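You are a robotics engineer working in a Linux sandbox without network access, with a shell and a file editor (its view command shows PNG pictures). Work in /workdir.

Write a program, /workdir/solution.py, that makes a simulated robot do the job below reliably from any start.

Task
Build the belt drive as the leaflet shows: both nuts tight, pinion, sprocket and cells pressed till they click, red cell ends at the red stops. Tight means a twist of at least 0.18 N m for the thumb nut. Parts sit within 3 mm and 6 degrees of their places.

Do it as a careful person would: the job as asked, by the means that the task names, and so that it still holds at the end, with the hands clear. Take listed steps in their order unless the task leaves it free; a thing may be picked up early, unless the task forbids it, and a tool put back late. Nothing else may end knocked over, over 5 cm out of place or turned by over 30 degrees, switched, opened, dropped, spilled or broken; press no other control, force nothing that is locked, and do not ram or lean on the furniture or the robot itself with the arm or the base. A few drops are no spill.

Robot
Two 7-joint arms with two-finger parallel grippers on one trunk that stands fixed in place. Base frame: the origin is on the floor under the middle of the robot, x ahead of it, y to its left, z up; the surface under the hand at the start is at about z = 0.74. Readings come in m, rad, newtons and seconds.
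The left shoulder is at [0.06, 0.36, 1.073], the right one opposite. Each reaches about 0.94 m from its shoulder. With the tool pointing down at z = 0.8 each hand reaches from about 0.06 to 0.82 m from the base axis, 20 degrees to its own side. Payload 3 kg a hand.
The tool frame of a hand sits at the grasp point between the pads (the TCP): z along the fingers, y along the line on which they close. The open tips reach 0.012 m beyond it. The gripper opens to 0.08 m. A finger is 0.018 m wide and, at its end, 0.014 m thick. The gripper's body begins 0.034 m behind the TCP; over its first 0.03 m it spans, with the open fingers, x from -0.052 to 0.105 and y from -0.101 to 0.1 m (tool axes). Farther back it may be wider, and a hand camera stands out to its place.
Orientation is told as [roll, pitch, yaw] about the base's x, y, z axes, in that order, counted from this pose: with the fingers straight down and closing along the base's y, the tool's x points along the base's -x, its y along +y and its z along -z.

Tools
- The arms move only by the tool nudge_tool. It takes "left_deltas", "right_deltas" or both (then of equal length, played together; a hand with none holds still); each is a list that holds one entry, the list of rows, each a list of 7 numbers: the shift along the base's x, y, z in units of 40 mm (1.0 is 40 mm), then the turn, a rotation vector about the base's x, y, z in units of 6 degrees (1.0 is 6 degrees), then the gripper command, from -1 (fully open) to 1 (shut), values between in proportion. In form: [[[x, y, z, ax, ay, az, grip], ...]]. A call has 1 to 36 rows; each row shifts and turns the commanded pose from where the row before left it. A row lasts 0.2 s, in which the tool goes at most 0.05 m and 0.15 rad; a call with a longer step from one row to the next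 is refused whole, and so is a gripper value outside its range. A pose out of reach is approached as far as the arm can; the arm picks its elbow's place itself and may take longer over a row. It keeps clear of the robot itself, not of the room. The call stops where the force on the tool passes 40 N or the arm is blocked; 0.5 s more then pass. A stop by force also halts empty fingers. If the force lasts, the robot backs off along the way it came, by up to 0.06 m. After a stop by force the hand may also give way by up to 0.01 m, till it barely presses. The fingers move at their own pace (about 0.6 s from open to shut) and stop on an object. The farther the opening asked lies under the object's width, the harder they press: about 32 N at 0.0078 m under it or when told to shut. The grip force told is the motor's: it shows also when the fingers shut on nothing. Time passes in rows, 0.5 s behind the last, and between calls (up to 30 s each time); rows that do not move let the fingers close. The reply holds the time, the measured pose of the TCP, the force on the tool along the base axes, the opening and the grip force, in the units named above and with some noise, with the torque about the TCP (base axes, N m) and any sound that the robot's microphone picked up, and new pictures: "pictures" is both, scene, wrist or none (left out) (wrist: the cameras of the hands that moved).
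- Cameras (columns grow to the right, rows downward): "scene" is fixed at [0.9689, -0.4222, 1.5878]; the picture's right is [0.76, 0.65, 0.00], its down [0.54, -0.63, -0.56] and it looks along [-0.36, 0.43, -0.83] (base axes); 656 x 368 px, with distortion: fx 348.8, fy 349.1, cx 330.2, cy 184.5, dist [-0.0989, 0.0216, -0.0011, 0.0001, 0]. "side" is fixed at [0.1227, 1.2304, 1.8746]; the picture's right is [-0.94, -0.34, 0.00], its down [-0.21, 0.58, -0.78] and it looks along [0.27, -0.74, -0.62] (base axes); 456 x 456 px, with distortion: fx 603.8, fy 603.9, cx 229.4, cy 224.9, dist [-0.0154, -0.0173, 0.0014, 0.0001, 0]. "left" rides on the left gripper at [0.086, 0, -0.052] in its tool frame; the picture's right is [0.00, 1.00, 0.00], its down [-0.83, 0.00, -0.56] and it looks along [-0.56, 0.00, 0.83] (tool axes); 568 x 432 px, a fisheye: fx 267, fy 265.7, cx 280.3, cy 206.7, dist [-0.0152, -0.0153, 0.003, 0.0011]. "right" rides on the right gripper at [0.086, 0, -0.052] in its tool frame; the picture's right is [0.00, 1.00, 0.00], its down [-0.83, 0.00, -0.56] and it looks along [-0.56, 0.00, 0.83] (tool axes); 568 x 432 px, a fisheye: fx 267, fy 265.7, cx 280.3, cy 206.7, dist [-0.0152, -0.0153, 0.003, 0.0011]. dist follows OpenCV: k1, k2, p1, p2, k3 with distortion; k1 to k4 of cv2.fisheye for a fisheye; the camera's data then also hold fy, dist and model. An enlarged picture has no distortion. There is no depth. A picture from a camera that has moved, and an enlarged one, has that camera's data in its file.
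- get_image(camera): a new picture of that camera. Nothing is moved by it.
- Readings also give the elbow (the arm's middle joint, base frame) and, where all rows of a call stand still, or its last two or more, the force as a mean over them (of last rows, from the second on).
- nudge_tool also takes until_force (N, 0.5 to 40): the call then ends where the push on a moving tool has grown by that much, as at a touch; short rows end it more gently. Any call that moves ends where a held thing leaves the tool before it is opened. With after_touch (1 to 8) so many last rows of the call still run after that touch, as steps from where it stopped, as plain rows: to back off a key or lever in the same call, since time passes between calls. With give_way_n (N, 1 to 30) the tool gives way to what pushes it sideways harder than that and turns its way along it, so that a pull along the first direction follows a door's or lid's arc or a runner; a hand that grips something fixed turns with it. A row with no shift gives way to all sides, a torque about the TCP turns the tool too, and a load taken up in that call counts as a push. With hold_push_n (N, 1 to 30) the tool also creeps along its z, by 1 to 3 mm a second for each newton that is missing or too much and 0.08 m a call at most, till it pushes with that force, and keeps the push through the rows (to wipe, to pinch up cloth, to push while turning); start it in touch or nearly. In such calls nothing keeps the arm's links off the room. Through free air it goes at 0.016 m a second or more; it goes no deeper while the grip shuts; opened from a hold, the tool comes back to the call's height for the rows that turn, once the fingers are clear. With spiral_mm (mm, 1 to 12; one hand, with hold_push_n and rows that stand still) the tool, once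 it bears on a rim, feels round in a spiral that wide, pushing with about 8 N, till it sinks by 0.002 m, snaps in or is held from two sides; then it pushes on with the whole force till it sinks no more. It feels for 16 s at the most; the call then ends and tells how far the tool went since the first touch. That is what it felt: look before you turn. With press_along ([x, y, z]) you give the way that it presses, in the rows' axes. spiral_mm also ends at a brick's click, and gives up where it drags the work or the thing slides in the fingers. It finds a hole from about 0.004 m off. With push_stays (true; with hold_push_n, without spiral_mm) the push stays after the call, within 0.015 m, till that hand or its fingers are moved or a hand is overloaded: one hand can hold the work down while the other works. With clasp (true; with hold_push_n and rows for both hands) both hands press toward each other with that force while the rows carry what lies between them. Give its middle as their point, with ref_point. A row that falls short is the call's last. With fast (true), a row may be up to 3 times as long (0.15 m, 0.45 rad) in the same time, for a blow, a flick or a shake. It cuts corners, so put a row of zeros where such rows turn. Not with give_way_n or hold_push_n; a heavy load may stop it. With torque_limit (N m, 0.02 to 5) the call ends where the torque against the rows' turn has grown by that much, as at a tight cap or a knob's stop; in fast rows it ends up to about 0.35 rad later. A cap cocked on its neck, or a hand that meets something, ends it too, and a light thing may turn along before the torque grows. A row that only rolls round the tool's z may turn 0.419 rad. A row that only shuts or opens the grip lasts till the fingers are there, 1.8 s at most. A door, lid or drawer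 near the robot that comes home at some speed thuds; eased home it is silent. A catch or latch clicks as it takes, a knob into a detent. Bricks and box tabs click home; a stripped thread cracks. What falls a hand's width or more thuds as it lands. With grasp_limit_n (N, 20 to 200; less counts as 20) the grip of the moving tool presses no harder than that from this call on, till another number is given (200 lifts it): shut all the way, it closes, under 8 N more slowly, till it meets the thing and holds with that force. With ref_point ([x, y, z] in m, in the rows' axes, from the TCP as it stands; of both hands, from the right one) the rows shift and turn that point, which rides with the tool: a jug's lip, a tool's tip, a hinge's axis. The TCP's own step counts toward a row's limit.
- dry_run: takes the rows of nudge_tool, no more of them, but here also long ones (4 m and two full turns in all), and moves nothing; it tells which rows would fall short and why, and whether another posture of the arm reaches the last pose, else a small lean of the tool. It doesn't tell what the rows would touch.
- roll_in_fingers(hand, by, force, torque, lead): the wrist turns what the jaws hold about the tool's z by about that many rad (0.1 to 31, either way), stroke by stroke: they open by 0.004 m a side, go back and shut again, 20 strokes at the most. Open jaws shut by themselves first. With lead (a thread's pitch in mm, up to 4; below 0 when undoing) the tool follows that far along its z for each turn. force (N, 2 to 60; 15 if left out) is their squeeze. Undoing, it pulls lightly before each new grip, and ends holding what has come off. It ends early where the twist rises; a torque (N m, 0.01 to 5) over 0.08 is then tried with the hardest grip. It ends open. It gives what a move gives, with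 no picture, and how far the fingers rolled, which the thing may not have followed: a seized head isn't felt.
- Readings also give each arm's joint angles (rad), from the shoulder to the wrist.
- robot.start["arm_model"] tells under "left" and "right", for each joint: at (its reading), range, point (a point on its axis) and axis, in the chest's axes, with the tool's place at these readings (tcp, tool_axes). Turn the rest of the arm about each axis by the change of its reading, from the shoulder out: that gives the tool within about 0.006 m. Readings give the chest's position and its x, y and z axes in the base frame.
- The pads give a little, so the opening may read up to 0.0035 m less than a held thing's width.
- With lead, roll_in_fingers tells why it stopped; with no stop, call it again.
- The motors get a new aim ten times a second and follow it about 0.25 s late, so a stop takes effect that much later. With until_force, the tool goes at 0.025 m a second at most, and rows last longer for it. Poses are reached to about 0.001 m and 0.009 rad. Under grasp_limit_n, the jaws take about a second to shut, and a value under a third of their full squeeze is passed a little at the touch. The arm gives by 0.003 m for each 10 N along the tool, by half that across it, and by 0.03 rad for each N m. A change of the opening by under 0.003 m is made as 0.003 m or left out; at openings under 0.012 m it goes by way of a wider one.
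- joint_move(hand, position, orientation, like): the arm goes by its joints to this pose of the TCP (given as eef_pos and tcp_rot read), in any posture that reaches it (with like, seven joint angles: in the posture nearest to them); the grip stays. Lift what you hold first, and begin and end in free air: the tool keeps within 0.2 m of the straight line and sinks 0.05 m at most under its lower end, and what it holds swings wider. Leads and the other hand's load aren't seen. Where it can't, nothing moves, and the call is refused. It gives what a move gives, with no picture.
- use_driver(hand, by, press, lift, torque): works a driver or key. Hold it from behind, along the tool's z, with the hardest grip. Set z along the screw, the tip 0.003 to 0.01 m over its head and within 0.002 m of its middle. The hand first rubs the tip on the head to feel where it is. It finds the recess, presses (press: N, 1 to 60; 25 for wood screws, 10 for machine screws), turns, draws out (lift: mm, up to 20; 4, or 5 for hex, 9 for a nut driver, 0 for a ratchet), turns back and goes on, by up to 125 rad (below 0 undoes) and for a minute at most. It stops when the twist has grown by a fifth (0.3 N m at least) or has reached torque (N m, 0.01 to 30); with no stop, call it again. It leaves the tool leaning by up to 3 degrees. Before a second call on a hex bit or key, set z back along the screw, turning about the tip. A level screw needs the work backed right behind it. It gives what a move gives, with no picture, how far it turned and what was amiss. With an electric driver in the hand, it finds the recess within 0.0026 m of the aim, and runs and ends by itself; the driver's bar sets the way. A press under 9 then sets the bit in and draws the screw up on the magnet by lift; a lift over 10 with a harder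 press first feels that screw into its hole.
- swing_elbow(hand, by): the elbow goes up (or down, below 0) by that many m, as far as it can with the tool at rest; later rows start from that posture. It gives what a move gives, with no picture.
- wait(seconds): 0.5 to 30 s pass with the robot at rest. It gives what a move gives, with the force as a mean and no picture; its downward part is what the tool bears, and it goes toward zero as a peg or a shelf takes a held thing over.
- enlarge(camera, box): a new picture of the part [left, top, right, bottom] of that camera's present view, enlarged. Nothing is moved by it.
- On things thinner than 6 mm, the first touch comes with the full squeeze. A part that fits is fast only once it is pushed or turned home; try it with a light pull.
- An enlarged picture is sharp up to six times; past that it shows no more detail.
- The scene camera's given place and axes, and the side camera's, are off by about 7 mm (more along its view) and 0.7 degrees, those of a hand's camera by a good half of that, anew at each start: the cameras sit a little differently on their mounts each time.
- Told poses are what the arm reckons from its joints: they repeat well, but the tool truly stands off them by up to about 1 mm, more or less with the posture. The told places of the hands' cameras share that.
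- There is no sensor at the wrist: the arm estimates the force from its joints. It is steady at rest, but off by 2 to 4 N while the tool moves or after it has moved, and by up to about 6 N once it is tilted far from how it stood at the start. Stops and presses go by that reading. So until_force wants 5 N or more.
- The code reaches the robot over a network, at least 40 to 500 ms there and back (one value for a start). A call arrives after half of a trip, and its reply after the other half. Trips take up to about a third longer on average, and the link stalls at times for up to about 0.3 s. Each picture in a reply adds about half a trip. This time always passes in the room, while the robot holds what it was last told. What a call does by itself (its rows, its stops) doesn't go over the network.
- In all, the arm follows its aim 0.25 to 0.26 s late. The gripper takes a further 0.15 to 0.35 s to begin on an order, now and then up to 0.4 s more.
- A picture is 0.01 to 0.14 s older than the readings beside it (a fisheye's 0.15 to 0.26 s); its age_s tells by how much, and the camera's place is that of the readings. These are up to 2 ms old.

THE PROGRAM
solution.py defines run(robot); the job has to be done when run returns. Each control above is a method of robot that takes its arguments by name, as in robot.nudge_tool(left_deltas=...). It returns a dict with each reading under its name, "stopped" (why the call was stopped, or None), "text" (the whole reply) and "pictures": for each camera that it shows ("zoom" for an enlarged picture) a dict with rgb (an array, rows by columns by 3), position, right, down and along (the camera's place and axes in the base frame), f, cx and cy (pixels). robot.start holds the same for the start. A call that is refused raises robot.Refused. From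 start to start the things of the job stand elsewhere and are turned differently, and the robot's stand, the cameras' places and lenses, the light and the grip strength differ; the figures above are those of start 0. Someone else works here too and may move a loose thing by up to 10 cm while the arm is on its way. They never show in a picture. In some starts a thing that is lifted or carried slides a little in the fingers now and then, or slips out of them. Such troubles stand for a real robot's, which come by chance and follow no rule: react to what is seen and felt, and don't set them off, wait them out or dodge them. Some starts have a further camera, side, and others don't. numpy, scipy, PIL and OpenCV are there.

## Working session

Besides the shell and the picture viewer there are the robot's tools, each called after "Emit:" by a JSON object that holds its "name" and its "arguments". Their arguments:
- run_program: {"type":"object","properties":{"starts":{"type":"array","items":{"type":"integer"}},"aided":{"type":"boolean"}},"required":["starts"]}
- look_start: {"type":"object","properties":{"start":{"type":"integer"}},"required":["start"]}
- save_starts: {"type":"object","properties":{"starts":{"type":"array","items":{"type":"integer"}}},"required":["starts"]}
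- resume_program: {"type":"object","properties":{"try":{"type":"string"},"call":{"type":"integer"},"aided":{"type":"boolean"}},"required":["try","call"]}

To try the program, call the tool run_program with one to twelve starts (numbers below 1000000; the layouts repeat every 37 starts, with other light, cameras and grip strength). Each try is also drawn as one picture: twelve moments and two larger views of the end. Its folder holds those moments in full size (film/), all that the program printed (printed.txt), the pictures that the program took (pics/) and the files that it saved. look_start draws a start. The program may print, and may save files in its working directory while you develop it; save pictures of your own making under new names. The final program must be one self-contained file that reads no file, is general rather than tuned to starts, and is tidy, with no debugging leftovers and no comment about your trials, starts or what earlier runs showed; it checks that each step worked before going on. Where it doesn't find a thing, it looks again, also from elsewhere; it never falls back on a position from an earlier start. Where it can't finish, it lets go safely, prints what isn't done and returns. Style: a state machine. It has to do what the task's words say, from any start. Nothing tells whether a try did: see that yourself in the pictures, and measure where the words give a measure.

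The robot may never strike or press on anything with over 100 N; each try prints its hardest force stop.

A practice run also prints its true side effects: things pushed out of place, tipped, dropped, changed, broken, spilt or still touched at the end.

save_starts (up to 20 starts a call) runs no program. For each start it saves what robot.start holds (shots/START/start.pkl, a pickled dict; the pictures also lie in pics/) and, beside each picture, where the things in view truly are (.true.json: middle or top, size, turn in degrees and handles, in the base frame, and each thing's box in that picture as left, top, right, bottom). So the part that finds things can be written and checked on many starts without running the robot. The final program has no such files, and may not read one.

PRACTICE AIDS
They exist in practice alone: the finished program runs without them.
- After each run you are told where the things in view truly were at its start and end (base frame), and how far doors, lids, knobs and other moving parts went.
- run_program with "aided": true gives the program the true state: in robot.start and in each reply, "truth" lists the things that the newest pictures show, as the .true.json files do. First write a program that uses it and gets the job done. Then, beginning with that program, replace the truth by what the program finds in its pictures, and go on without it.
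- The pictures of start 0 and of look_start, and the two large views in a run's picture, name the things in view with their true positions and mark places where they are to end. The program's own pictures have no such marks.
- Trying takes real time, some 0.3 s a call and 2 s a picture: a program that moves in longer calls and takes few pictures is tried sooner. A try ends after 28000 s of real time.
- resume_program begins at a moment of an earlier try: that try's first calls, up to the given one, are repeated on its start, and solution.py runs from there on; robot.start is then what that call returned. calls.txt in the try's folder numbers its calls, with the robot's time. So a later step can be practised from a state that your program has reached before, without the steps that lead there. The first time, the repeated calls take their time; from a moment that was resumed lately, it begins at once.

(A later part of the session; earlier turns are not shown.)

Emit:
{"name": "run_program", "arguments": {"starts": [295,296,297,298,299,300,301,302,303,304]}}

```text
start 295: the program ran to its end; ended at 1816 s after 802 calls; force stops 0; side effects: none; picture: runs/036_start295/film.png
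truly, at the start (base frame, m): can motor middle [0.498, 0.256, 0.754], turned 90.0 degrees; white bush middle [0.619, 0.305, 0.762], turned 136.0 degrees; white gear middle [0.679, -0.27, 0.757], turned -31.0 degrees; yellow bush middle [0.821, 0.186, 0.766], turned -4.0 degrees; yellow gear middle [0.632, -0.128, 0.757], turned 166.0 degrees; blue bush middle [0.76, 0.267, 0.77], turned 154.0 degrees; blue gear middle [0.556, -0.115, 0.766], turned 85.0 degrees; gear bridge middle [0.78, 0.043, 0.761], turned -90.0 degrees; motor pinion middle [0.595, 0.268, 0.762], turned -90.0 degrees; thumb nut middle [0.772, 0.176, 0.756], turned 117.0 degrees; thumb nut middle [0.698, 0.272, 0.756], turned 145.0 degrees; chain sprocket middle [0.556, -0.246, 0.756], turned -25.0 degrees; cell middle [0.782, -0.142, 0.756], turned -78.0 degrees; cell middle [0.774, -0.251, 0.756], turned -95.0 degrees; drive plate middle [0.658, 0.043, 0.792], turned -90.0 degrees; belt drive work board middle [0.68, 0.043, 0.751], turned -90.0 degrees
truly, at the end (base frame, m): can motor middle [0.684, 0.102, 0.774], turned -43.0 degrees; white bush middle [0.684, 0.07, 0.774], turned 137.0 degrees; white gear middle [0.684, 0.07, 0.795], turned 73.0 degrees; yellow bush middle [0.683, 0.038, 0.778], turned -5.0 degrees; yellow gear middle [0.683, 0.038, 0.803], turned 166.0 degrees; blue bush middle [0.684, 0.002, 0.782], turned 153.0 degrees; blue gear middle [0.683, 0.002, 0.82], turned 85.0 degrees; gear bridge middle [0.684, 0.044, 0.819], turned -90.0 degrees; motor pinion middle [0.684, 0.102, 0.791], turned -144.0 degrees; thumb nut middle [0.683, -0.044, 0.829], turned 92.0 degrees; thumb nut middle [0.684, 0.132, 0.829], turned 118.0 degrees; chain sprocket middle [0.683, 0.002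, 0.835], turned -18.0 degrees; cell middle [0.618, 0.082, 0.771], turned -90.0 degrees; cell middle [0.618, 0.006, 0.771], turned -90.0 degrees; blue t-shirt middle [0.783, -0.437, 0.775], its own corners (two of the hem, then the upper outer ends) [[0.705, -0.444, 0.745], [0.777, -0.434, 0.745], [0.834, -0.538, 0.745], [0.729, -0.361, 0.745]], the middle of its top edge [0.868, -0.461, 0.749], 20% lying open; laundry basket middle [0.78, -0.45, 0.78], turned -90.0 degrees
Done: press the first cell in.
Done: press the second cell in.
Done: set the motor in its well.
Done: press the pinion on.
Done: put the white bush on.
Done: put the yellow bush on.
Done: put the blue bush on.
Done: put the white gear on.
Done: put the yellow gear on.
Done: put the blue gear on.
Done: put the bridge on.
Done: tighten the first nut.
Done: tighten the second nut.
Done: press the sprocket on.

start 296: the program ran to its end; ended at 1498 s after 773 calls; force stops 0; side effects: none; picture: runs/036_start296/film.png
truly, at the start (base frame, m): can motor middle [0.558, 0.167, 0.771], turned 162.0 degrees; white bush middle [0.649, 0.286, 0.762], turned 85.0 degrees; white gear middle [0.701, -0.258, 0.757], turned -87.0 degrees; yellow bush middle [0.736, 0.08, 0.766], turned -179.0 degrees; yellow gear middle [0.799, -0.095, 0.757], turned -116.0 degrees; blue bush middle [0.773, 0.218, 0.77], turned -54.0 degrees; blue gear middle [0.518, -0.183, 0.763], turned -2.0 degrees; gear bridge middle [0.78, 0.043, 0.761], turned -90.0 degrees; motor pinion middle [0.595, 0.268, 0.762], turned -90.0 degrees; thumb nut middle [0.696, 0.224, 0.756], turned -13.0 degrees; thumb nut middle [0.769, 0.262, 0.756], turned 117.0 degrees; chain sprocket middle [0.564, -0.275,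 0.756], turned -89.0 degrees; cell middle [0.877, -0.18, 0.747], turned 83.0 degrees; cell middle [0.82, -0.283, 0.756], turned 29.0 degrees; drive plate middle [0.658, 0.043, 0.792], turned -90.0 degrees; belt drive work board middle [0.68, 0.043, 0.751], turned -90.0 degrees
truly, at the end (base frame, m): can motor middle [0.684, 0.101, 0.774], turned 108.0 degrees; white bush middle [0.683, 0.069, 0.774], turned 84.0 degrees; white gear middle [0.683, 0.069, 0.795], turned -86.0 degrees; yellow bush middle [0.683, 0.037, 0.778], turned -180.0 degrees; yellow gear middle [0.683, 0.037, 0.803], turned -70.0 degrees; blue bush middle [0.683, 0.001, 0.782], turned -54.0 degrees; blue gear middle [0.683, 0.001, 0.82], turned -66.0 degrees; gear bridge middle [0.683, 0.043, 0.819], turned -90.0 degrees; motor pinion middle [0.684, 0.101, 0.791], turned -84.0 degrees; thumb nut middle [0.683, -0.045, 0.829], turned -47.0 degrees; thumb nut middle [0.684, 0.131, 0.829], turned 86.0 degrees; chain sprocket middle [0.683, 0.001, 0.835], turned -111.0 degrees; cell middle [0.617, 0.081, 0.771], turned -90.0 degrees; cell middle [0.617, 0.005, 0.771], turned -90.0 degrees; blue t-shirt middle [0.782, -0.437, 0.775], its own corners (two of the hem, then the upper outer ends) [[0.705, -0.444, 0.745], [0.777, -0.435, 0.745], [0.833, -0.538, 0.745], [0.728, -0.362, 0.745]], the middle of its top edge [0.868, -0.461, 0.749], 20% lying open; laundry basket middle [0.78, -0.45, 0.78], turned -90.0 degrees
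Done: press the first cell in.
Done: press the second cell in.
Done: set the motor in its well.
Done: press the pinion on.
Done: put the white bush on.
Done: put the yellow bush on.
Done: put the blue bush on.
Done: put the white gear on.
Done: put the yellow gear on.
The blue gear is no longer where it was.
Done: put the blue gear on.
Done: put the bridge on.
Done: tighten the first nut.
Done: tighten the second nut.
Done: press the sprocket on.

start 297: the program ran to its end; ended at 1820 s after 787 calls; force stops 0; side effects: none; picture: runs/036_start297/film.png
truly, at the start (base frame, m): can motor middle [0.446, 0.143, 0.762], turned 44.0 degrees; white bush middle [0.69, 0.374, 0.762], turned -77.0 degrees; white gear middle [0.697, -0.25, 0.757], turned 52.0 degrees; yellow bush middle [0.842, 0.122, 0.757], turned -149.0 degrees; yellow gear middle [0.651, -0.11, 0.757], turned 47.0 degrees; blue bush middle [0.806, 0.27, 0.77], turned 100.0 degrees; blue gear middle [0.559, -0.123, 0.77], turned -117.0 degrees; gear bridge middle [0.78, 0.043, 0.761], turned -90.0 degrees; motor pinion middle [0.595, 0.268, 0.762], turned -90.0 degrees; thumb nut middle [0.838, 0.212, 0.747], turned 156.0 degrees; thumb nut middle [0.708, 0.264, 0.756], turned -76.0 degrees; chain sprocket middle [0.579, -0.265, 0.756], turned 81.0 degrees; cell middle [0.862, -0.145, 0.747], turned -83.0 degrees; cell middle [0.791, -0.294, 0.756], turned 154.0 degrees; drive plate middle [0.658, 0.043, 0.792], turned -90.0 degrees
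truly, at the end (base frame, m): can motor middle [0.684, 0.102, 0.774], turned 47.0 degrees; white bush middle [0.683, 0.07, 0.774], turned -78.0 degrees; white gear middle [0.683, 0.07, 0.795], turned 103.0 degrees; yellow bush middle [0.683, 0.038, 0.778], turned -148.0 degrees; yellow gear middle [0.683, 0.038, 0.803], turned 49.0 degrees; blue bush middle [0.683, 0.002, 0.782], turned 99.0 degrees; blue gear middle [0.683, 0.002, 0.82], turned 70.0 degrees; gear bridge middle [0.683, 0.045, 0.819], turned -90.0 degrees; motor pinion middle [0.684, 0.102, 0.791], turned -127.0 degrees; thumb nut middle [0.683, -0.044, 0.829], turned 130.0 degrees; thumb nut middle [0.683, 0.132, 0.829], turned -101.0 degrees; chain sprocket middle [0.683, 0.002, 0.835], turned 155.0 degrees; cell middle [0.617, 0.082, 0.771], turned -90.0 degrees; cell middle [0.617, 0.006, 0.771], turned -90.0 degrees; blue t-shirt middle [0.783, -0.437, 0.775], its own corners (two of the hem, then the upper outer ends) [[0.705, -0.444, 0.745], [0.777, -0.434, 0.745], [0.834, -0.538, 0.745], [0.729, -0.361, 0.745]], the middle of its top edge [0.868, -0.461, 0.749], 20% lying open; laundry basket middle [0.78, -0.45, 0.78], turned -90.0 degrees
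Done: press the first cell in.
Done: press the second cell in.
Done: set the motor in its well.
Done: press the pinion on.
Done: put the white bush on.
Done: put the yellow bush on.
Done: put the blue bush on.
The white gear is no longer where it was.
Done: put the white gear on.
Done: put the yellow gear on.
Done: put the blue gear on.
Done: put the bridge on.
Done: tighten the first nut.
Done: tighten the second nut.
Done: press the sprocket on.

start 298: the program ran to its end; ended at 1547 s after 725 calls; force stops 0; side effects: none; picture: runs/036_start298/film.png
truly, at the start (base frame, m): can motor middle [0.453, 0.095, 0.762], turned 47.0 degrees; white bush middle [0.727, 0.301, 0.762], turned 155.0 degrees; white gear middle [0.514, -0.23, 0.753], turned 7.0 degrees; yellow bush middle [0.742, 0.074, 0.766], turned 50.0 degrees; yellow gear middle [0.819, -0.186, 0.757], turned 119.0 degrees; blue bush middle [0.772, 0.218, 0.77], turned -110.0 degrees; blue gear middle [0.622, -0.241, 0.77], turned 38.0 degrees; gear bridge middle [0.78, -0.007, 0.761], turned -90.0 degrees; motor pinion middle [0.595, 0.218, 0.762], turned -90.0 degrees; thumb nut middle [0.669, 0.171, 0.756], turned -83.0 degrees; thumb nut middle [0.822, 0.19, 0.756], turned 87.0 degrees; chain sprocket middle [0.545, -0.346, 0.756], turned -169.0 degrees; cell middle [0.72, -0.153, 0.756], turned 90.0 degrees; cell middle [0.719, -0.267, 0.756], turned 57.0 degrees; drive plate middle [0.658, -0.007, 0.792], turned -90.0 degrees; belt drive work board middle [0.68, -0.007, 0.751], turned -90.0 degrees
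truly, at the end (base frame, m): can motor middle [0.684, 0.052, 0.774], turned 47.0 degrees; white bush middle [0.684, 0.019, 0.774], turned 158.0 degrees; white gear middle [0.684, 0.02, 0.795], turned -48.0 degrees; yellow bush middle [0.684, -0.012, 0.778], turned 48.0 degrees; yellow gear middle [0.684, -0.012, 0.803], turned 119.0 degrees; blue bush middle [0.684, -0.048, 0.782], turned -112.0 degrees; blue gear middle [0.684, -0.048, 0.82], turned 6.0 degrees; gear bridge middle [0.684, -0.007, 0.819], turned -90.0 degrees; motor pinion middle [0.684, 0.052, 0.791], turned 144.0 degrees; thumb nut middle [0.684, 0.082, 0.829], turned -107.0 degrees; thumb nut middle [0.684, -0.094, 0.829], turned 63.0 degrees; chain sprocket middle [0.684, -0.048, 0.835], turned 147.0 degrees; cell middle [0.618, 0.032, 0.771], turned -90.0 degrees; cell middle [0.618, -0.044, 0.771], turned -90.0 degrees; blue t-shirt middle [0.783, -0.487, 0.775], its own corners (two of the hem, then the upper outer ends) [[0.705, -0.494, 0.745], [0.777, -0.484, 0.745], [0.834, -0.588, 0.745], [0.729, -0.411, 0.745]], the middle of its top edge [0.868, -0.511, 0.749], 20% lying open; laundry basket middle [0.78, -0.5, 0.78], turned -90.0 degrees
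Done: press the first cell in.
Done: press the second cell in.
Done: set the motor in its well.
Done: press the pinion on.
Done: put the white bush on.
Done: put the yellow bush on.
Done: put the blue bush on.
Done: put the white gear on.
Done: put the yellow gear on.
Done: put the blue gear on.
Done: put the bridge on.
Done: tighten the first nut.
Done: tighten the second nut.
Trouble in 'aim': the right arm was stopped: stopped in row 11 (right hand): the held thing left the tool; the commanded pose is now the measured one.
Done: press the sprocket on.

start 299: the program ran to its end; ended at 1578 s after 729 calls; force stops 0; side effects: none; picture: runs/036_start299/film.png
truly, at the start (base frame, m): can motor middle [0.482, -0.075, 0.762], turned 168.0 degrees; white bush middle [0.771, 0.277, 0.762], turned -173.0 degrees; white gear middle [0.83, -0.274, 0.756], turned -12.0 degrees; yellow bush middle [0.815, 0.027, 0.766], turned -33.0 degrees; yellow gear middle [0.696, -0.212, 0.757], turned 25.0 degrees; blue bush middle [0.783, 0.186, 0.77], turned 51.0 degrees; blue gear middle [0.555, -0.225, 0.766], turned 76.0 degrees; gear bridge middle [0.78, -0.007, 0.761], turned -90.0 degrees; motor pinion middle [0.595, 0.218, 0.762], turned -90.0 degrees; thumb nut middle [0.824, 0.161, 0.756], turned 22.0 degrees; thumb nut middle [0.689, 0.203, 0.756], turned 139.0 degrees; chain sprocket middle [0.557, -0.318, 0.756], turned -68.0 degrees; cell middle [0.831, -0.217, 0.754], turned 180.0 degrees; cell middle [0.714, -0.331, 0.756], turned -68.0 degrees; drive plate middle [0.658, -0.007, 0.792], turned -90.0 degrees; belt drive work board middle [0.68, -0.007, 0.751], turned -90.0 degrees
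truly, at the end (base frame, m): can motor middle [0.685, 0.051, 0.774], turned 105.0 degrees; white bush middle [0.684, 0.019, 0.774], turned -175.0 degrees; white gear middle [0.684, 0.019, 0.795], turned 142.0 degrees; yellow bush middle [0.684, -0.013, 0.778], turned -33.0 degrees; yellow gear middle [0.684, -0.013, 0.803], turned 24.0 degrees; blue bush middle [0.684, -0.049, 0.782], turned 51.0 degrees; blue gear middle [0.684, -0.049, 0.82], turned 79.0 degrees; gear bridge middle [0.684, -0.007, 0.819], turned -90.0 degrees; motor pinion middle [0.685, 0.051, 0.791], turned -90.0 degrees; thumb nut middle [0.684, -0.095, 0.829], turned -3.0 degrees; thumb nut middle [0.684, 0.081, 0.829], turned 115.0 degrees; chain sprocket middle [0.684, -0.049, 0.835], turned -69.0 degrees; cell middle [0.618, -0.045, 0.771], turned -89.0 degrees; cell middle [0.618, 0.031, 0.771], turned -90.0 degrees; blue t-shirt middle [0.783, -0.487, 0.775], its own corners (two of the hem, then the upper outer ends) [[0.705, -0.494, 0.745], [0.777, -0.484, 0.745], [0.834, -0.588, 0.745], [0.729, -0.411, 0.745]], the middle of its top edge [0.868, -0.511, 0.749], 20% lying open; laundry basket middle [0.78, -0.5, 0.78], turned -90.0 degrees
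Done: press the first cell in.
Done: press the second cell in.
Done: set the motor in its well.
Done: press the pinion on.
Done: put the white bush on.
Done: put the yellow bush on.
Done: put the blue bush on.
The white gear is no longer where it was.
Done: put the white gear on.
Done: put the yellow gear on.
Done: put the blue gear on.
Done: put the bridge on.
Done: tighten the first nut.
Done: tighten the second nut.
Done: press the sprocket on.

start 300: the program ran to its end; ended at 1489 s after 765 calls; force stops 0; side effects: none; picture: runs/036_start300/film.png
truly, at the start (base frame, m): can motor middle [0.561, 0.094, 0.771], turned -48.0 degrees; white bush middle [0.703, 0.312, 0.762], turned 151.0 degrees; white gear middle [0.831, -0.225, 0.755], turned 129.0 degrees; yellow bush middle [0.745, 0.157, 0.766], turned -8.0 degrees; yellow gear middle [0.816, -0.106, 0.757], turned 103.0 degrees; blue bush middle [0.843, 0.149, 0.761], turned -51.0 degrees; blue gear middle [0.539, -0.117, 0.766], turned 90.0 degrees; gear bridge middle [0.78, 0.043, 0.761], turned -90.0 degrees; motor pinion middle [0.595, 0.268, 0.762], turned -90.0 degrees; thumb nut middle [0.819, 0.209, 0.756], turned 177.0 degrees; thumb nut middle [0.742, 0.251, 0.756], turned 178.0 degrees; chain sprocket middle [0.569, -0.223, 0.756], turned -173.0 degrees; cell middle [0.699, -0.113, 0.756], turned -59.0 degrees; cell middle [0.758, -0.287, 0.756], turned -174.0 degrees; blue t-shirt middle [0.783, -0.437, 0.775], its own corners (two of the hem, then the upper outer ends) [[0.705, -0.444, 0.745], [0.777, -0.434, 0.745], [0.834, -0.538, 0.745], [0.729, -0.361, 0.745]], the middle of its top edge [0.868, -0.461, 0.749], 20% lying open; laundry basket middle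 [0.78, -0.45, 0.78], turned -90.0 degrees
truly, at the end (base frame, m): can motor middle [0.684, 0.101, 0.774], turned -62.0 degrees; white bush middle [0.683, 0.069, 0.774], turned 149.0 degrees; white gear middle [0.684, 0.069, 0.795], turned -159.0 degrees; yellow bush middle [0.684, 0.037, 0.778], turned -9.0 degrees; yellow gear middle [0.684, 0.037, 0.803], turned 129.0 degrees; blue bush middle [0.683, 0.001, 0.782], turned -52.0 degrees; blue gear middle [0.683, 0.001, 0.82], turned 86.0 degrees; gear bridge middle [0.683, 0.044, 0.819], turned -90.0 degrees; motor pinion middle [0.684, 0.101, 0.791], turned -131.0 degrees; thumb nut middle [0.683, -0.045, 0.829], turned 153.0 degrees; thumb nut middle [0.684, 0.131, 0.829], turned 154.0 degrees; chain sprocket middle [0.683, 0.001, 0.835], turned -167.0 degrees; cell middle [0.617, 0.005, 0.771], turned -91.0 degrees; cell middle [0.618, 0.081, 0.771], turned -90.0 degrees; blue t-shirt middle [0.783, -0.437, 0.775], its own corners (two of the hem, then the upper outer ends) [[0.705, -0.444, 0.745], [0.777, -0.434, 0.745], [0.834, -0.538, 0.745], [0.729, -0.361, 0.745]], the middle of its top edge [0.868, -0.461, 0.749], 20% lying open; laundry basket middle [0.78, -0.45, 0.78], turned -90.0 degrees
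Done: press the first cell in.
The cell is no longer where it was.
Done: press the second cell in.
Done: set the motor in its well.
Done: press the pinion on.
Done: put the white bush on.
Done: put the yellow bush on.
Done: put the blue bush on.
Done: put the white gear on.
Done: put the yellow gear on.
Done: put the blue gear on.
Done: put the bridge on.
Done: tighten the first nut.
Done: tighten the second nut.
Done: press the sprocket on.

start 301: the program ran to its end; ended at 1465 s after 744 calls; force stops 0; side effects: none; picture: runs/036_start301/film.png
truly, at the start (base frame, m): can motor middle [0.494, 0.112, 0.762], turned 142.0 degrees; white bush middle [0.516, 0.329, 0.753], turned 104.0 degrees; white gear middle [0.671, -0.271, 0.757], turned 59.0 degrees; yellow bush middle [0.741, 0.175, 0.766], turned -178.0 degrees; yellow gear middle [0.671, -0.099, 0.761], turned -5.0 degrees; blue bush middle [0.662, 0.247, 0.77], turned -90.0 degrees; blue gear middle [0.512, -0.105, 0.762], turned 125.0 degrees; gear bridge middle [0.78, 0.043, 0.761], turned -90.0 degrees; motor pinion middle [0.595, 0.268, 0.762], turned -90.0 degrees; thumb nut middle [0.834, 0.149, 0.752], turned 99.0 degrees; thumb nut middle [0.833, 0.26, 0.751], turned 75.0 degrees; chain sprocket middle [0.595, -0.212, 0.764], turned -90.0 degrees; cell middle [0.848, -0.174, 0.747], turned -136.0 degrees; cell middle [0.714, -0.188, 0.756], turned 126.0 degrees; blue t-shirt middle [0.782, -0.437, 0.775], its own corners (two of the hem, then the upper outer ends) [[0.705, -0.444, 0.745], [0.777, -0.435, 0.745], [0.833, -0.538, 0.745], [0.728, -0.362, 0.745]], the middle of its top edge [0.868, -0.461, 0.749], 20% lying open; drive plate middle [0.658, 0.043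, 0.792], turned -90.0 degrees
truly, at the end (base frame, m): can motor middle [0.684, 0.101, 0.774], turned 43.0 degrees; white bush middle [0.684, 0.069, 0.774], turned 104.0 degrees; white gear middle [0.683, 0.069, 0.795], turned -145.0 degrees; yellow bush middle [0.684, 0.037, 0.778], turned -179.0 degrees; yellow gear middle [0.684, 0.037, 0.803], turned -63.0 degrees; blue bush middle [0.683, 0.001, 0.782], turned -90.0 degrees; blue gear middle [0.683, 0.002, 0.82], turned 90.0 degrees; gear bridge middle [0.683, 0.043, 0.819], turned -90.0 degrees; motor pinion middle [0.684, 0.101, 0.791], turned -15.0 degrees; thumb nut middle [0.683, -0.045, 0.829], turned 45.0 degrees; thumb nut middle [0.684, 0.131, 0.829], turned -17.0 degrees; chain sprocket middle [0.683, 0.002, 0.835], turned -89.0 degrees; cell middle [0.617, 0.081, 0.771], turned -90.0 degrees; cell middle [0.617, 0.005, 0.771], turned -90.0 degrees; blue t-shirt middle [0.782, -0.437, 0.775], its own corners (two of the hem, then the upper outer ends) [[0.705, -0.444, 0.745], [0.777, -0.435, 0.745], [0.833, -0.538, 0.745], [0.728, -0.362, 0.745]], the middle of its top edge [0.868, -0.461, 0.749], 20% lying open; laundry basket middle [0.78, -0.45, 0.78], turned -90.0 degrees
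Done: press the first cell in.
Done: press the second cell in.
Done: set the motor in its well.
Done: press the pinion on.
Done: put the white bush on.
Done: put the yellow bush on.
Done: put the blue bush on.
Done: put the white gear on.
Done: put the yellow gear on.
Done: put the blue gear on.
Done: put the bridge on.
Done: tighten the first nut.
Done: tighten the second nut.
Done: press the sprocket on.

start 302: the program ran to its end; ended at 1613 s after 784 calls; force stops 0; side effects: none; picture: runs/036_start302/film.png
truly, at the start (base frame, m): can motor middle [0.516, 0.16, 0.762], turned -88.0 degrees; white bush middle [0.577, 0.349, 0.753], turned -41.0 degrees; white gear middle [0.803, -0.248, 0.757], turned -100.0 degrees; yellow bush middle [0.823, -0.01, 0.766], turned -102.0 degrees; yellow gear middle [0.68, -0.177, 0.765], turned -90.0 degrees; blue bush middle [0.692, 0.134, 0.77], turned 36.0 degrees; blue gear middle [0.595, -0.177, 0.774], turned -90.0 degrees; gear bridge middle [0.78, -0.007, 0.761], turned -90.0 degrees; motor pinion middle [0.595, 0.218, 0.762], turned -90.0 degrees; thumb nut middle [0.702, 0.176, 0.756], turned 102.0 degrees; thumb nut middle [0.805, 0.194, 0.756], turned -64.0 degrees; chain sprocket middle [0.526, -0.269, 0.754], turned -24.0 degrees; cell middle [0.691, -0.226, 0.756], turned 5.0 degrees; cell middle [0.725, -0.305, 0.756], turned -90.0 degrees; blue t-shirt middle [0.783, -0.487, 0.775], its own corners (two of the hem, then the upper outer ends) [[0.705, -0.494, 0.745], [0.777, -0.484, 0.745], [0.834, -0.588, 0.745], [0.729, -0.411, 0.745]], the middle of its top edge [0.868, -0.511, 0.749], 20% lying open; laundry basket middle [0.78, -0.5, 0.78], turned -90.0 degrees
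truly, at the end (base frame, m): can motor middle [0.685, 0.051, 0.774], turned -90.0 degrees; white bush middle [0.684, 0.019, 0.774], turned -41.0 degrees; white gear middle [0.684, 0.019, 0.795], turned -65.0 degrees; yellow bush middle [0.684, -0.013, 0.778], turned 2.0 degrees; yellow gear middle [0.684, -0.013, 0.803], turned -99.0 degrees; blue bush middle [0.684, -0.049, 0.782], turned 37.0 degrees; blue gear middle [0.684, -0.049, 0.82], turned -51.0 degrees; gear bridge middle [0.684, -0.007, 0.819], turned -90.0 degrees; motor pinion middle [0.685, 0.051, 0.791], turned -54.0 degrees; thumb nut middle [0.684, 0.081, 0.829], turned 70.0 degrees; thumb nut middle [0.684, -0.095, 0.829], turned -95.0 degrees; chain sprocket middle [0.684, -0.049, 0.835], turned 65.0 degrees; cell middle [0.618, 0.031, 0.771], turned -90.0 degrees; cell middle [0.618, -0.045, 0.771], turned -90.0 degrees; blue t-shirt middle [0.783, -0.487, 0.775], its own corners (two of the hem, then the upper outer ends) [[0.705, -0.494, 0.745], [0.777, -0.484, 0.745], [0.834, -0.588, 0.745], [0.729, -0.411, 0.745]], the middle of its top edge [0.868, -0.511, 0.749], 20% lying open; laundry basket middle [0.78, -0.5, 0.78], turned -90.0 degrees
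The cell is no longer where it was.
Done: press the first cell in.
Done: press the second cell in.
Done: set the motor in its well.
Trouble in 'aim': the left arm was stopped: stopped in row 11 (left hand): the held thing left the tool; the commanded pose is now the measured one.
Trouble in 'aim': the left arm was stopped: stopped in row 16 (left hand): the held thing left the tool; the commanded pose is now the measured one.
Done: press the pinion on.
Done: put the white bush on.
Done: put the yellow bush on.
Done: put the blue bush on.
Done: put the white gear on.
Done: put the yellow gear on.
Done: put the blue gear on.
Done: put the bridge on.
Done: tighten the first nut.
Done: tighten the second nut.
Done: press the sprocket on.

start 303: the program ran to its end; ended at 1469 s after 749 calls; force stops 0; side effects: none; picture: runs/036_start303/film.png
truly, at the start (base frame, m): can motor middle [0.466, -0.072, 0.762], turned 145.0 degrees; white bush middle [0.541, 0.213, 0.762], turned -12.0 degrees; white gear middle [0.71, -0.288, 0.757], turned -178.0 degrees; yellow bush middle [0.739, -0.001, 0.766], turned 114.0 degrees; yellow gear middle [0.832, -0.174, 0.755], turned 180.0 degrees; blue bush middle [0.764, 0.073, 0.77], turned -50.0 degrees; blue gear middle [0.618, -0.254, 0.77], turned 2.0 degrees; gear bridge middle [0.78, -0.057, 0.761], turned -90.0 degrees; motor pinion middle [0.595, 0.168, 0.762], turned -90.0 degrees; thumb nut middle [0.811, 0.094, 0.756], turned 101.0 degrees; thumb nut middle [0.771, 0.168, 0.756], turned 150.0 degrees; chain sprocket middle [0.582, -0.374, 0.756], turned -19.0 degrees; cell middle [0.793, -0.259, 0.756], turned 86.0 degrees; cell middle [0.706, -0.35, 0.756], turned -10.0 degrees;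 drive plate middle [0.658, -0.057, 0.792], turned -90.0 degrees; belt drive work board middle [0.68, -0.057, 0.751], turned -90.0 degrees
truly, at the end (base frame, m): can motor middle [0.684, 0.0, 0.774], turned 168.0 degrees; white bush middle [0.683, -0.032, 0.774], turned -12.0 degrees; white gear middle [0.683, -0.032, 0.795], turned -124.0 degrees; yellow bush middle [0.683, -0.064, 0.778], turned 116.0 degrees; yellow gear middle [0.683, -0.064, 0.803], turned -161.0 degrees; blue bush middle [0.683, -0.1, 0.782], turned -51.0 degrees; blue gear middle [0.683, -0.1, 0.82], turned -137.0 degrees; gear bridge middle [0.683, -0.058, 0.819], turned -90.0 degrees; motor pinion middle [0.684, 0.0, 0.791], turned -9.0 degrees; thumb nut middle [0.683, -0.146, 0.829], turned -57.0 degrees; thumb nut middle [0.683, 0.03, 0.829], turned 127.0 degrees; chain sprocket middle [0.683, -0.1, 0.835], turned -21.0 degrees; cell middle [0.617, -0.096, 0.771], turned -90.0 degrees; cell middle [0.617, -0.02, 0.771], turned -90.0 degrees; blue t-shirt middle [0.782, -0.537, 0.775], its own corners (two of the hem, then the upper outer ends) [[0.705, -0.544, 0.745], [0.777, -0.535, 0.745], [0.833, -0.638, 0.745], [0.728, -0.462, 0.745]], the middle of its top edge [0.868, -0.561, 0.749], 20% lying open; laundry basket middle [0.78, -0.55, 0.78], turned -90.0 degrees
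Done: press the first cell in.
Done: press the second cell in.
Done: set the motor in its well.
Done: press the pinion on.
Done: put the white bush on.
Done: put the yellow bush on.
Done: put the blue bush on.
Done: put the white gear on.
Done: put the yellow gear on.
Done: put the blue gear on.
Done: put the bridge on.
Done: tighten the first nut.
Done: tighten the second nut.
Done: press the sprocket on.

start 304: the program ran to its end; ended at 1686 s after 828 calls; force stops 0; side effects: none; picture: runs/036_start304/film.png
truly, at the start (base frame, m): can motor middle [0.56, -0.093, 0.771], turned -125.0 degrees; white bush middle [0.729, 0.32, 0.762], turned -24.0 degrees; white gear middle [0.697, -0.31, 0.757], turned -72.0 degrees; yellow bush middle [0.841, -0.085, 0.757], turned 45.0 degrees; yellow gear middle [0.824, -0.232, 0.757], turned -54.0 degrees; blue bush middle [0.748, 0.114, 0.77], turned -38.0 degrees; blue gear middle [0.539, -0.187, 0.766], turned 33.0 degrees; gear bridge middle [0.78, -0.007, 0.761], turned -90.0 degrees; motor pinion middle [0.595, 0.218, 0.762], turned -90.0 degrees; thumb nut middle [0.817, 0.18, 0.756], turned -84.0 degrees; thumb nut middle [0.687, 0.222, 0.756], turned -10.0 degrees; chain sprocket middle [0.575, -0.315, 0.756], turned 78.0 degrees; cell middle [0.724, -0.172, 0.756], turned 53.0 degrees; cell middle [0.808, -0.333, 0.756], turned -74.0 degrees; drive plate middle [0.658, -0.007, 0.792], turned -90.0 degrees; belt drive work board middle [0.68, -0.007, 0.751], turned -90.0 degrees
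truly, at the end (base frame, m): can motor middle [0.685, 0.051, 0.774], turned 150.0 degrees; white bush middle [0.685, 0.019, 0.774], turned -26.0 degrees; white gear middle [0.685, 0.019, 0.795], turned -71.0 degrees; yellow bush middle [0.685, -0.013, 0.778], turned 179.0 degrees; yellow gear middle [0.685, -0.012, 0.803], turned -40.0 degrees; blue bush middle [0.685, -0.048, 0.782], turned -40.0 degrees; blue gear middle [0.685, -0.048, 0.82], turned 31.0 degrees; gear bridge middle [0.685, -0.007, 0.819], turned -90.0 degrees; motor pinion middle [0.685, 0.051, 0.791], turned 145.0 degrees; thumb nut middle [0.685, 0.082, 0.829], turned -111.0 degrees; thumb nut middle [0.685, -0.094, 0.829], turned 78.0 degrees; chain sprocket middle [0.685, -0.048, 0.835], turned 123.0 degrees; cell middle [0.619, 0.032, 0.771], turned -90.0 degrees; cell middle [0.619, -0.044, 0.771], turned -90.0 degrees; blue t-shirt middle [0.783, -0.487, 0.775], its own corners (two of the hem, then the upper outer ends) [[0.705, -0.494, 0.745], [0.777, -0.484, 0.745], [0.834, -0.588, 0.745], [0.729, -0.411, 0.745]], the middle of its top edge [0.868, -0.511, 0.749], 20% lying open; laundry basket middle [0.78, -0.5, 0.78], turned -90.0 degrees
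Done: press the first cell in.
Trouble in 'set_down': the right arm was stopped: stopped in row 16 (right hand): the held thing left the tool; the commanded pose is now the measured one.
Done: press the second cell in.
Done: set the motor in its well.
Done: press the pinion on.
Done: put the white bush on.
Done: put the yellow bush on.
Done: put the blue bush on.
Done: put the white gear on.
Done: put the yellow gear on.
Done: put the blue gear on.
Trouble in 'aim': the bridge has left the fingers.
Done: put the bridge on.
Trouble in 'aim': the left arm was stopped: stopped in row 5 (left hand): the held thing left the tool; the commanded pose is now the measured one.
Done: tighten the first nut.
Done: tighten the second nut.
Done: press the sprocket on.
```

View /workdir/runs/036_start304/film.png

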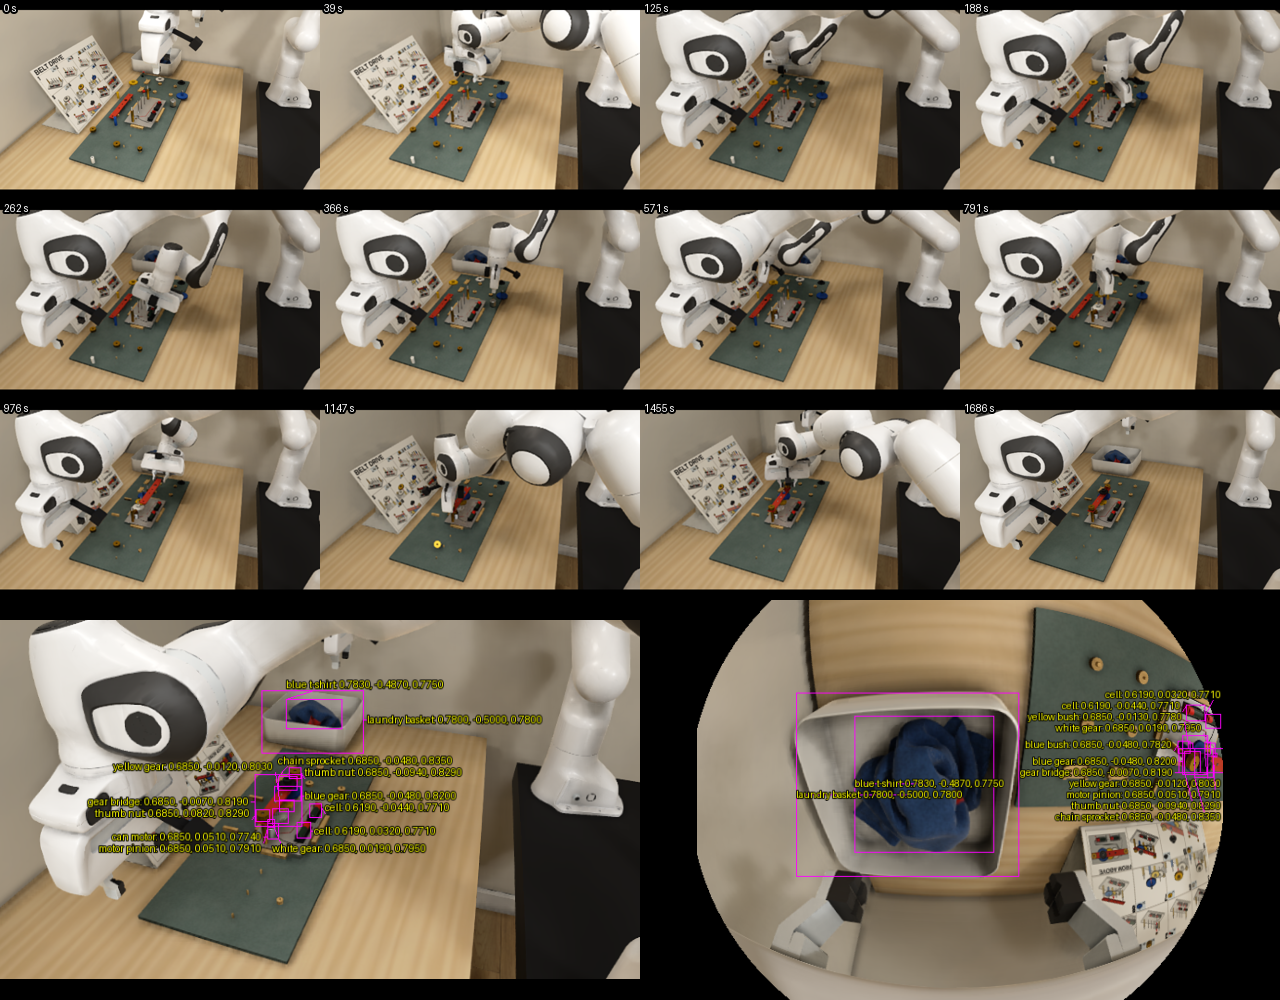

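View /workdir/runs/036_start302/film.png

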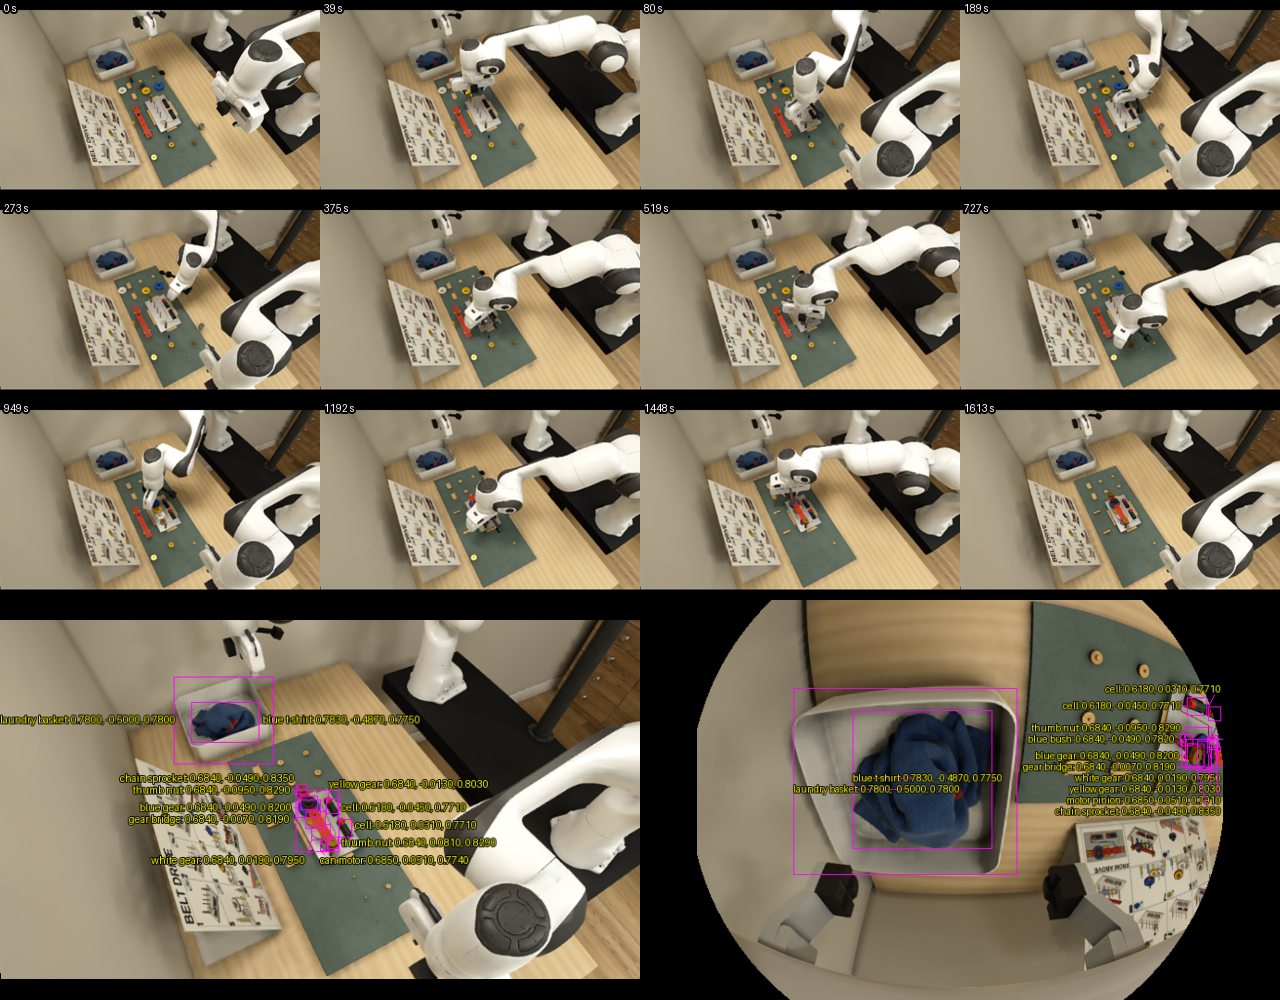

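```bash
cd /workdir; cmp solution.py runs/036_start304/solution.py && echo same; for r in runs/036_*; do echo $r $(grep -c '^Done' $r/printed.txt) loose:$(grep -c 'not felt' $r/printed.txt) slips:$(grep -cE 'left the (tool|fingers)' $r/printed.txt) moved:$(grep -c 'has moved' $r/printed.txt); done; grep -nE 'open\(|pickle|truth|imwrite|imread|/workdir|TODO|debug|trial' solution.py; head -24 solution.py; wc -l solution.py; python3 -m pyflakes solution.py 2>&1 | head -5
```

```text
same
runs/036_start295 14 loose:0 slips:0 moved:0
runs/036_start296 14 loose:0 slips:0 moved:0
runs/036_start297 14 loose:0 slips:0 moved:0
runs/036_start298 14 loose:0 slips:1 moved:0
runs/036_start299 14 loose:0 slips:0 moved:0
runs/036_start300 14 loose:0 slips:0 moved:0
runs/036_start301 14 loose:0 slips:0 moved:0
runs/036_start302 14 loose:0 slips:2 moved:0
runs/036_start303 14 loose:0 slips:0 moved:0
runs/036_start304 14 loose:0 slips:3 moved:0
"""Builds the belt drive of the leaflet with a two-armed robot.

The hand cameras are calibrated on the drive plate, and every part is found by fitting
its known shape to the pictures.  A state machine then takes the leaflet's steps in
order: find a part, plan a grasp, pick it up, measure it in the hand, fit it, press or
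tighten it, and check the result.  A part that has been moved or has fallen is sought
again, and if need be pushed into the open, set down and taken anew, or passed to the
other hand.  Lengths are in millimetres, angles in radians.
"""
import contextlib
import copy
import functools
import itertools
import math
import re
from dataclasses import dataclass, replace

import cv2
import numpy as np
from scipy import ndimage
from scipy.spatial.transform import Rotation

# --------------------------------------------------------------------------- geometry

2341 solution.py
python3.13: No module named pyflakes
```

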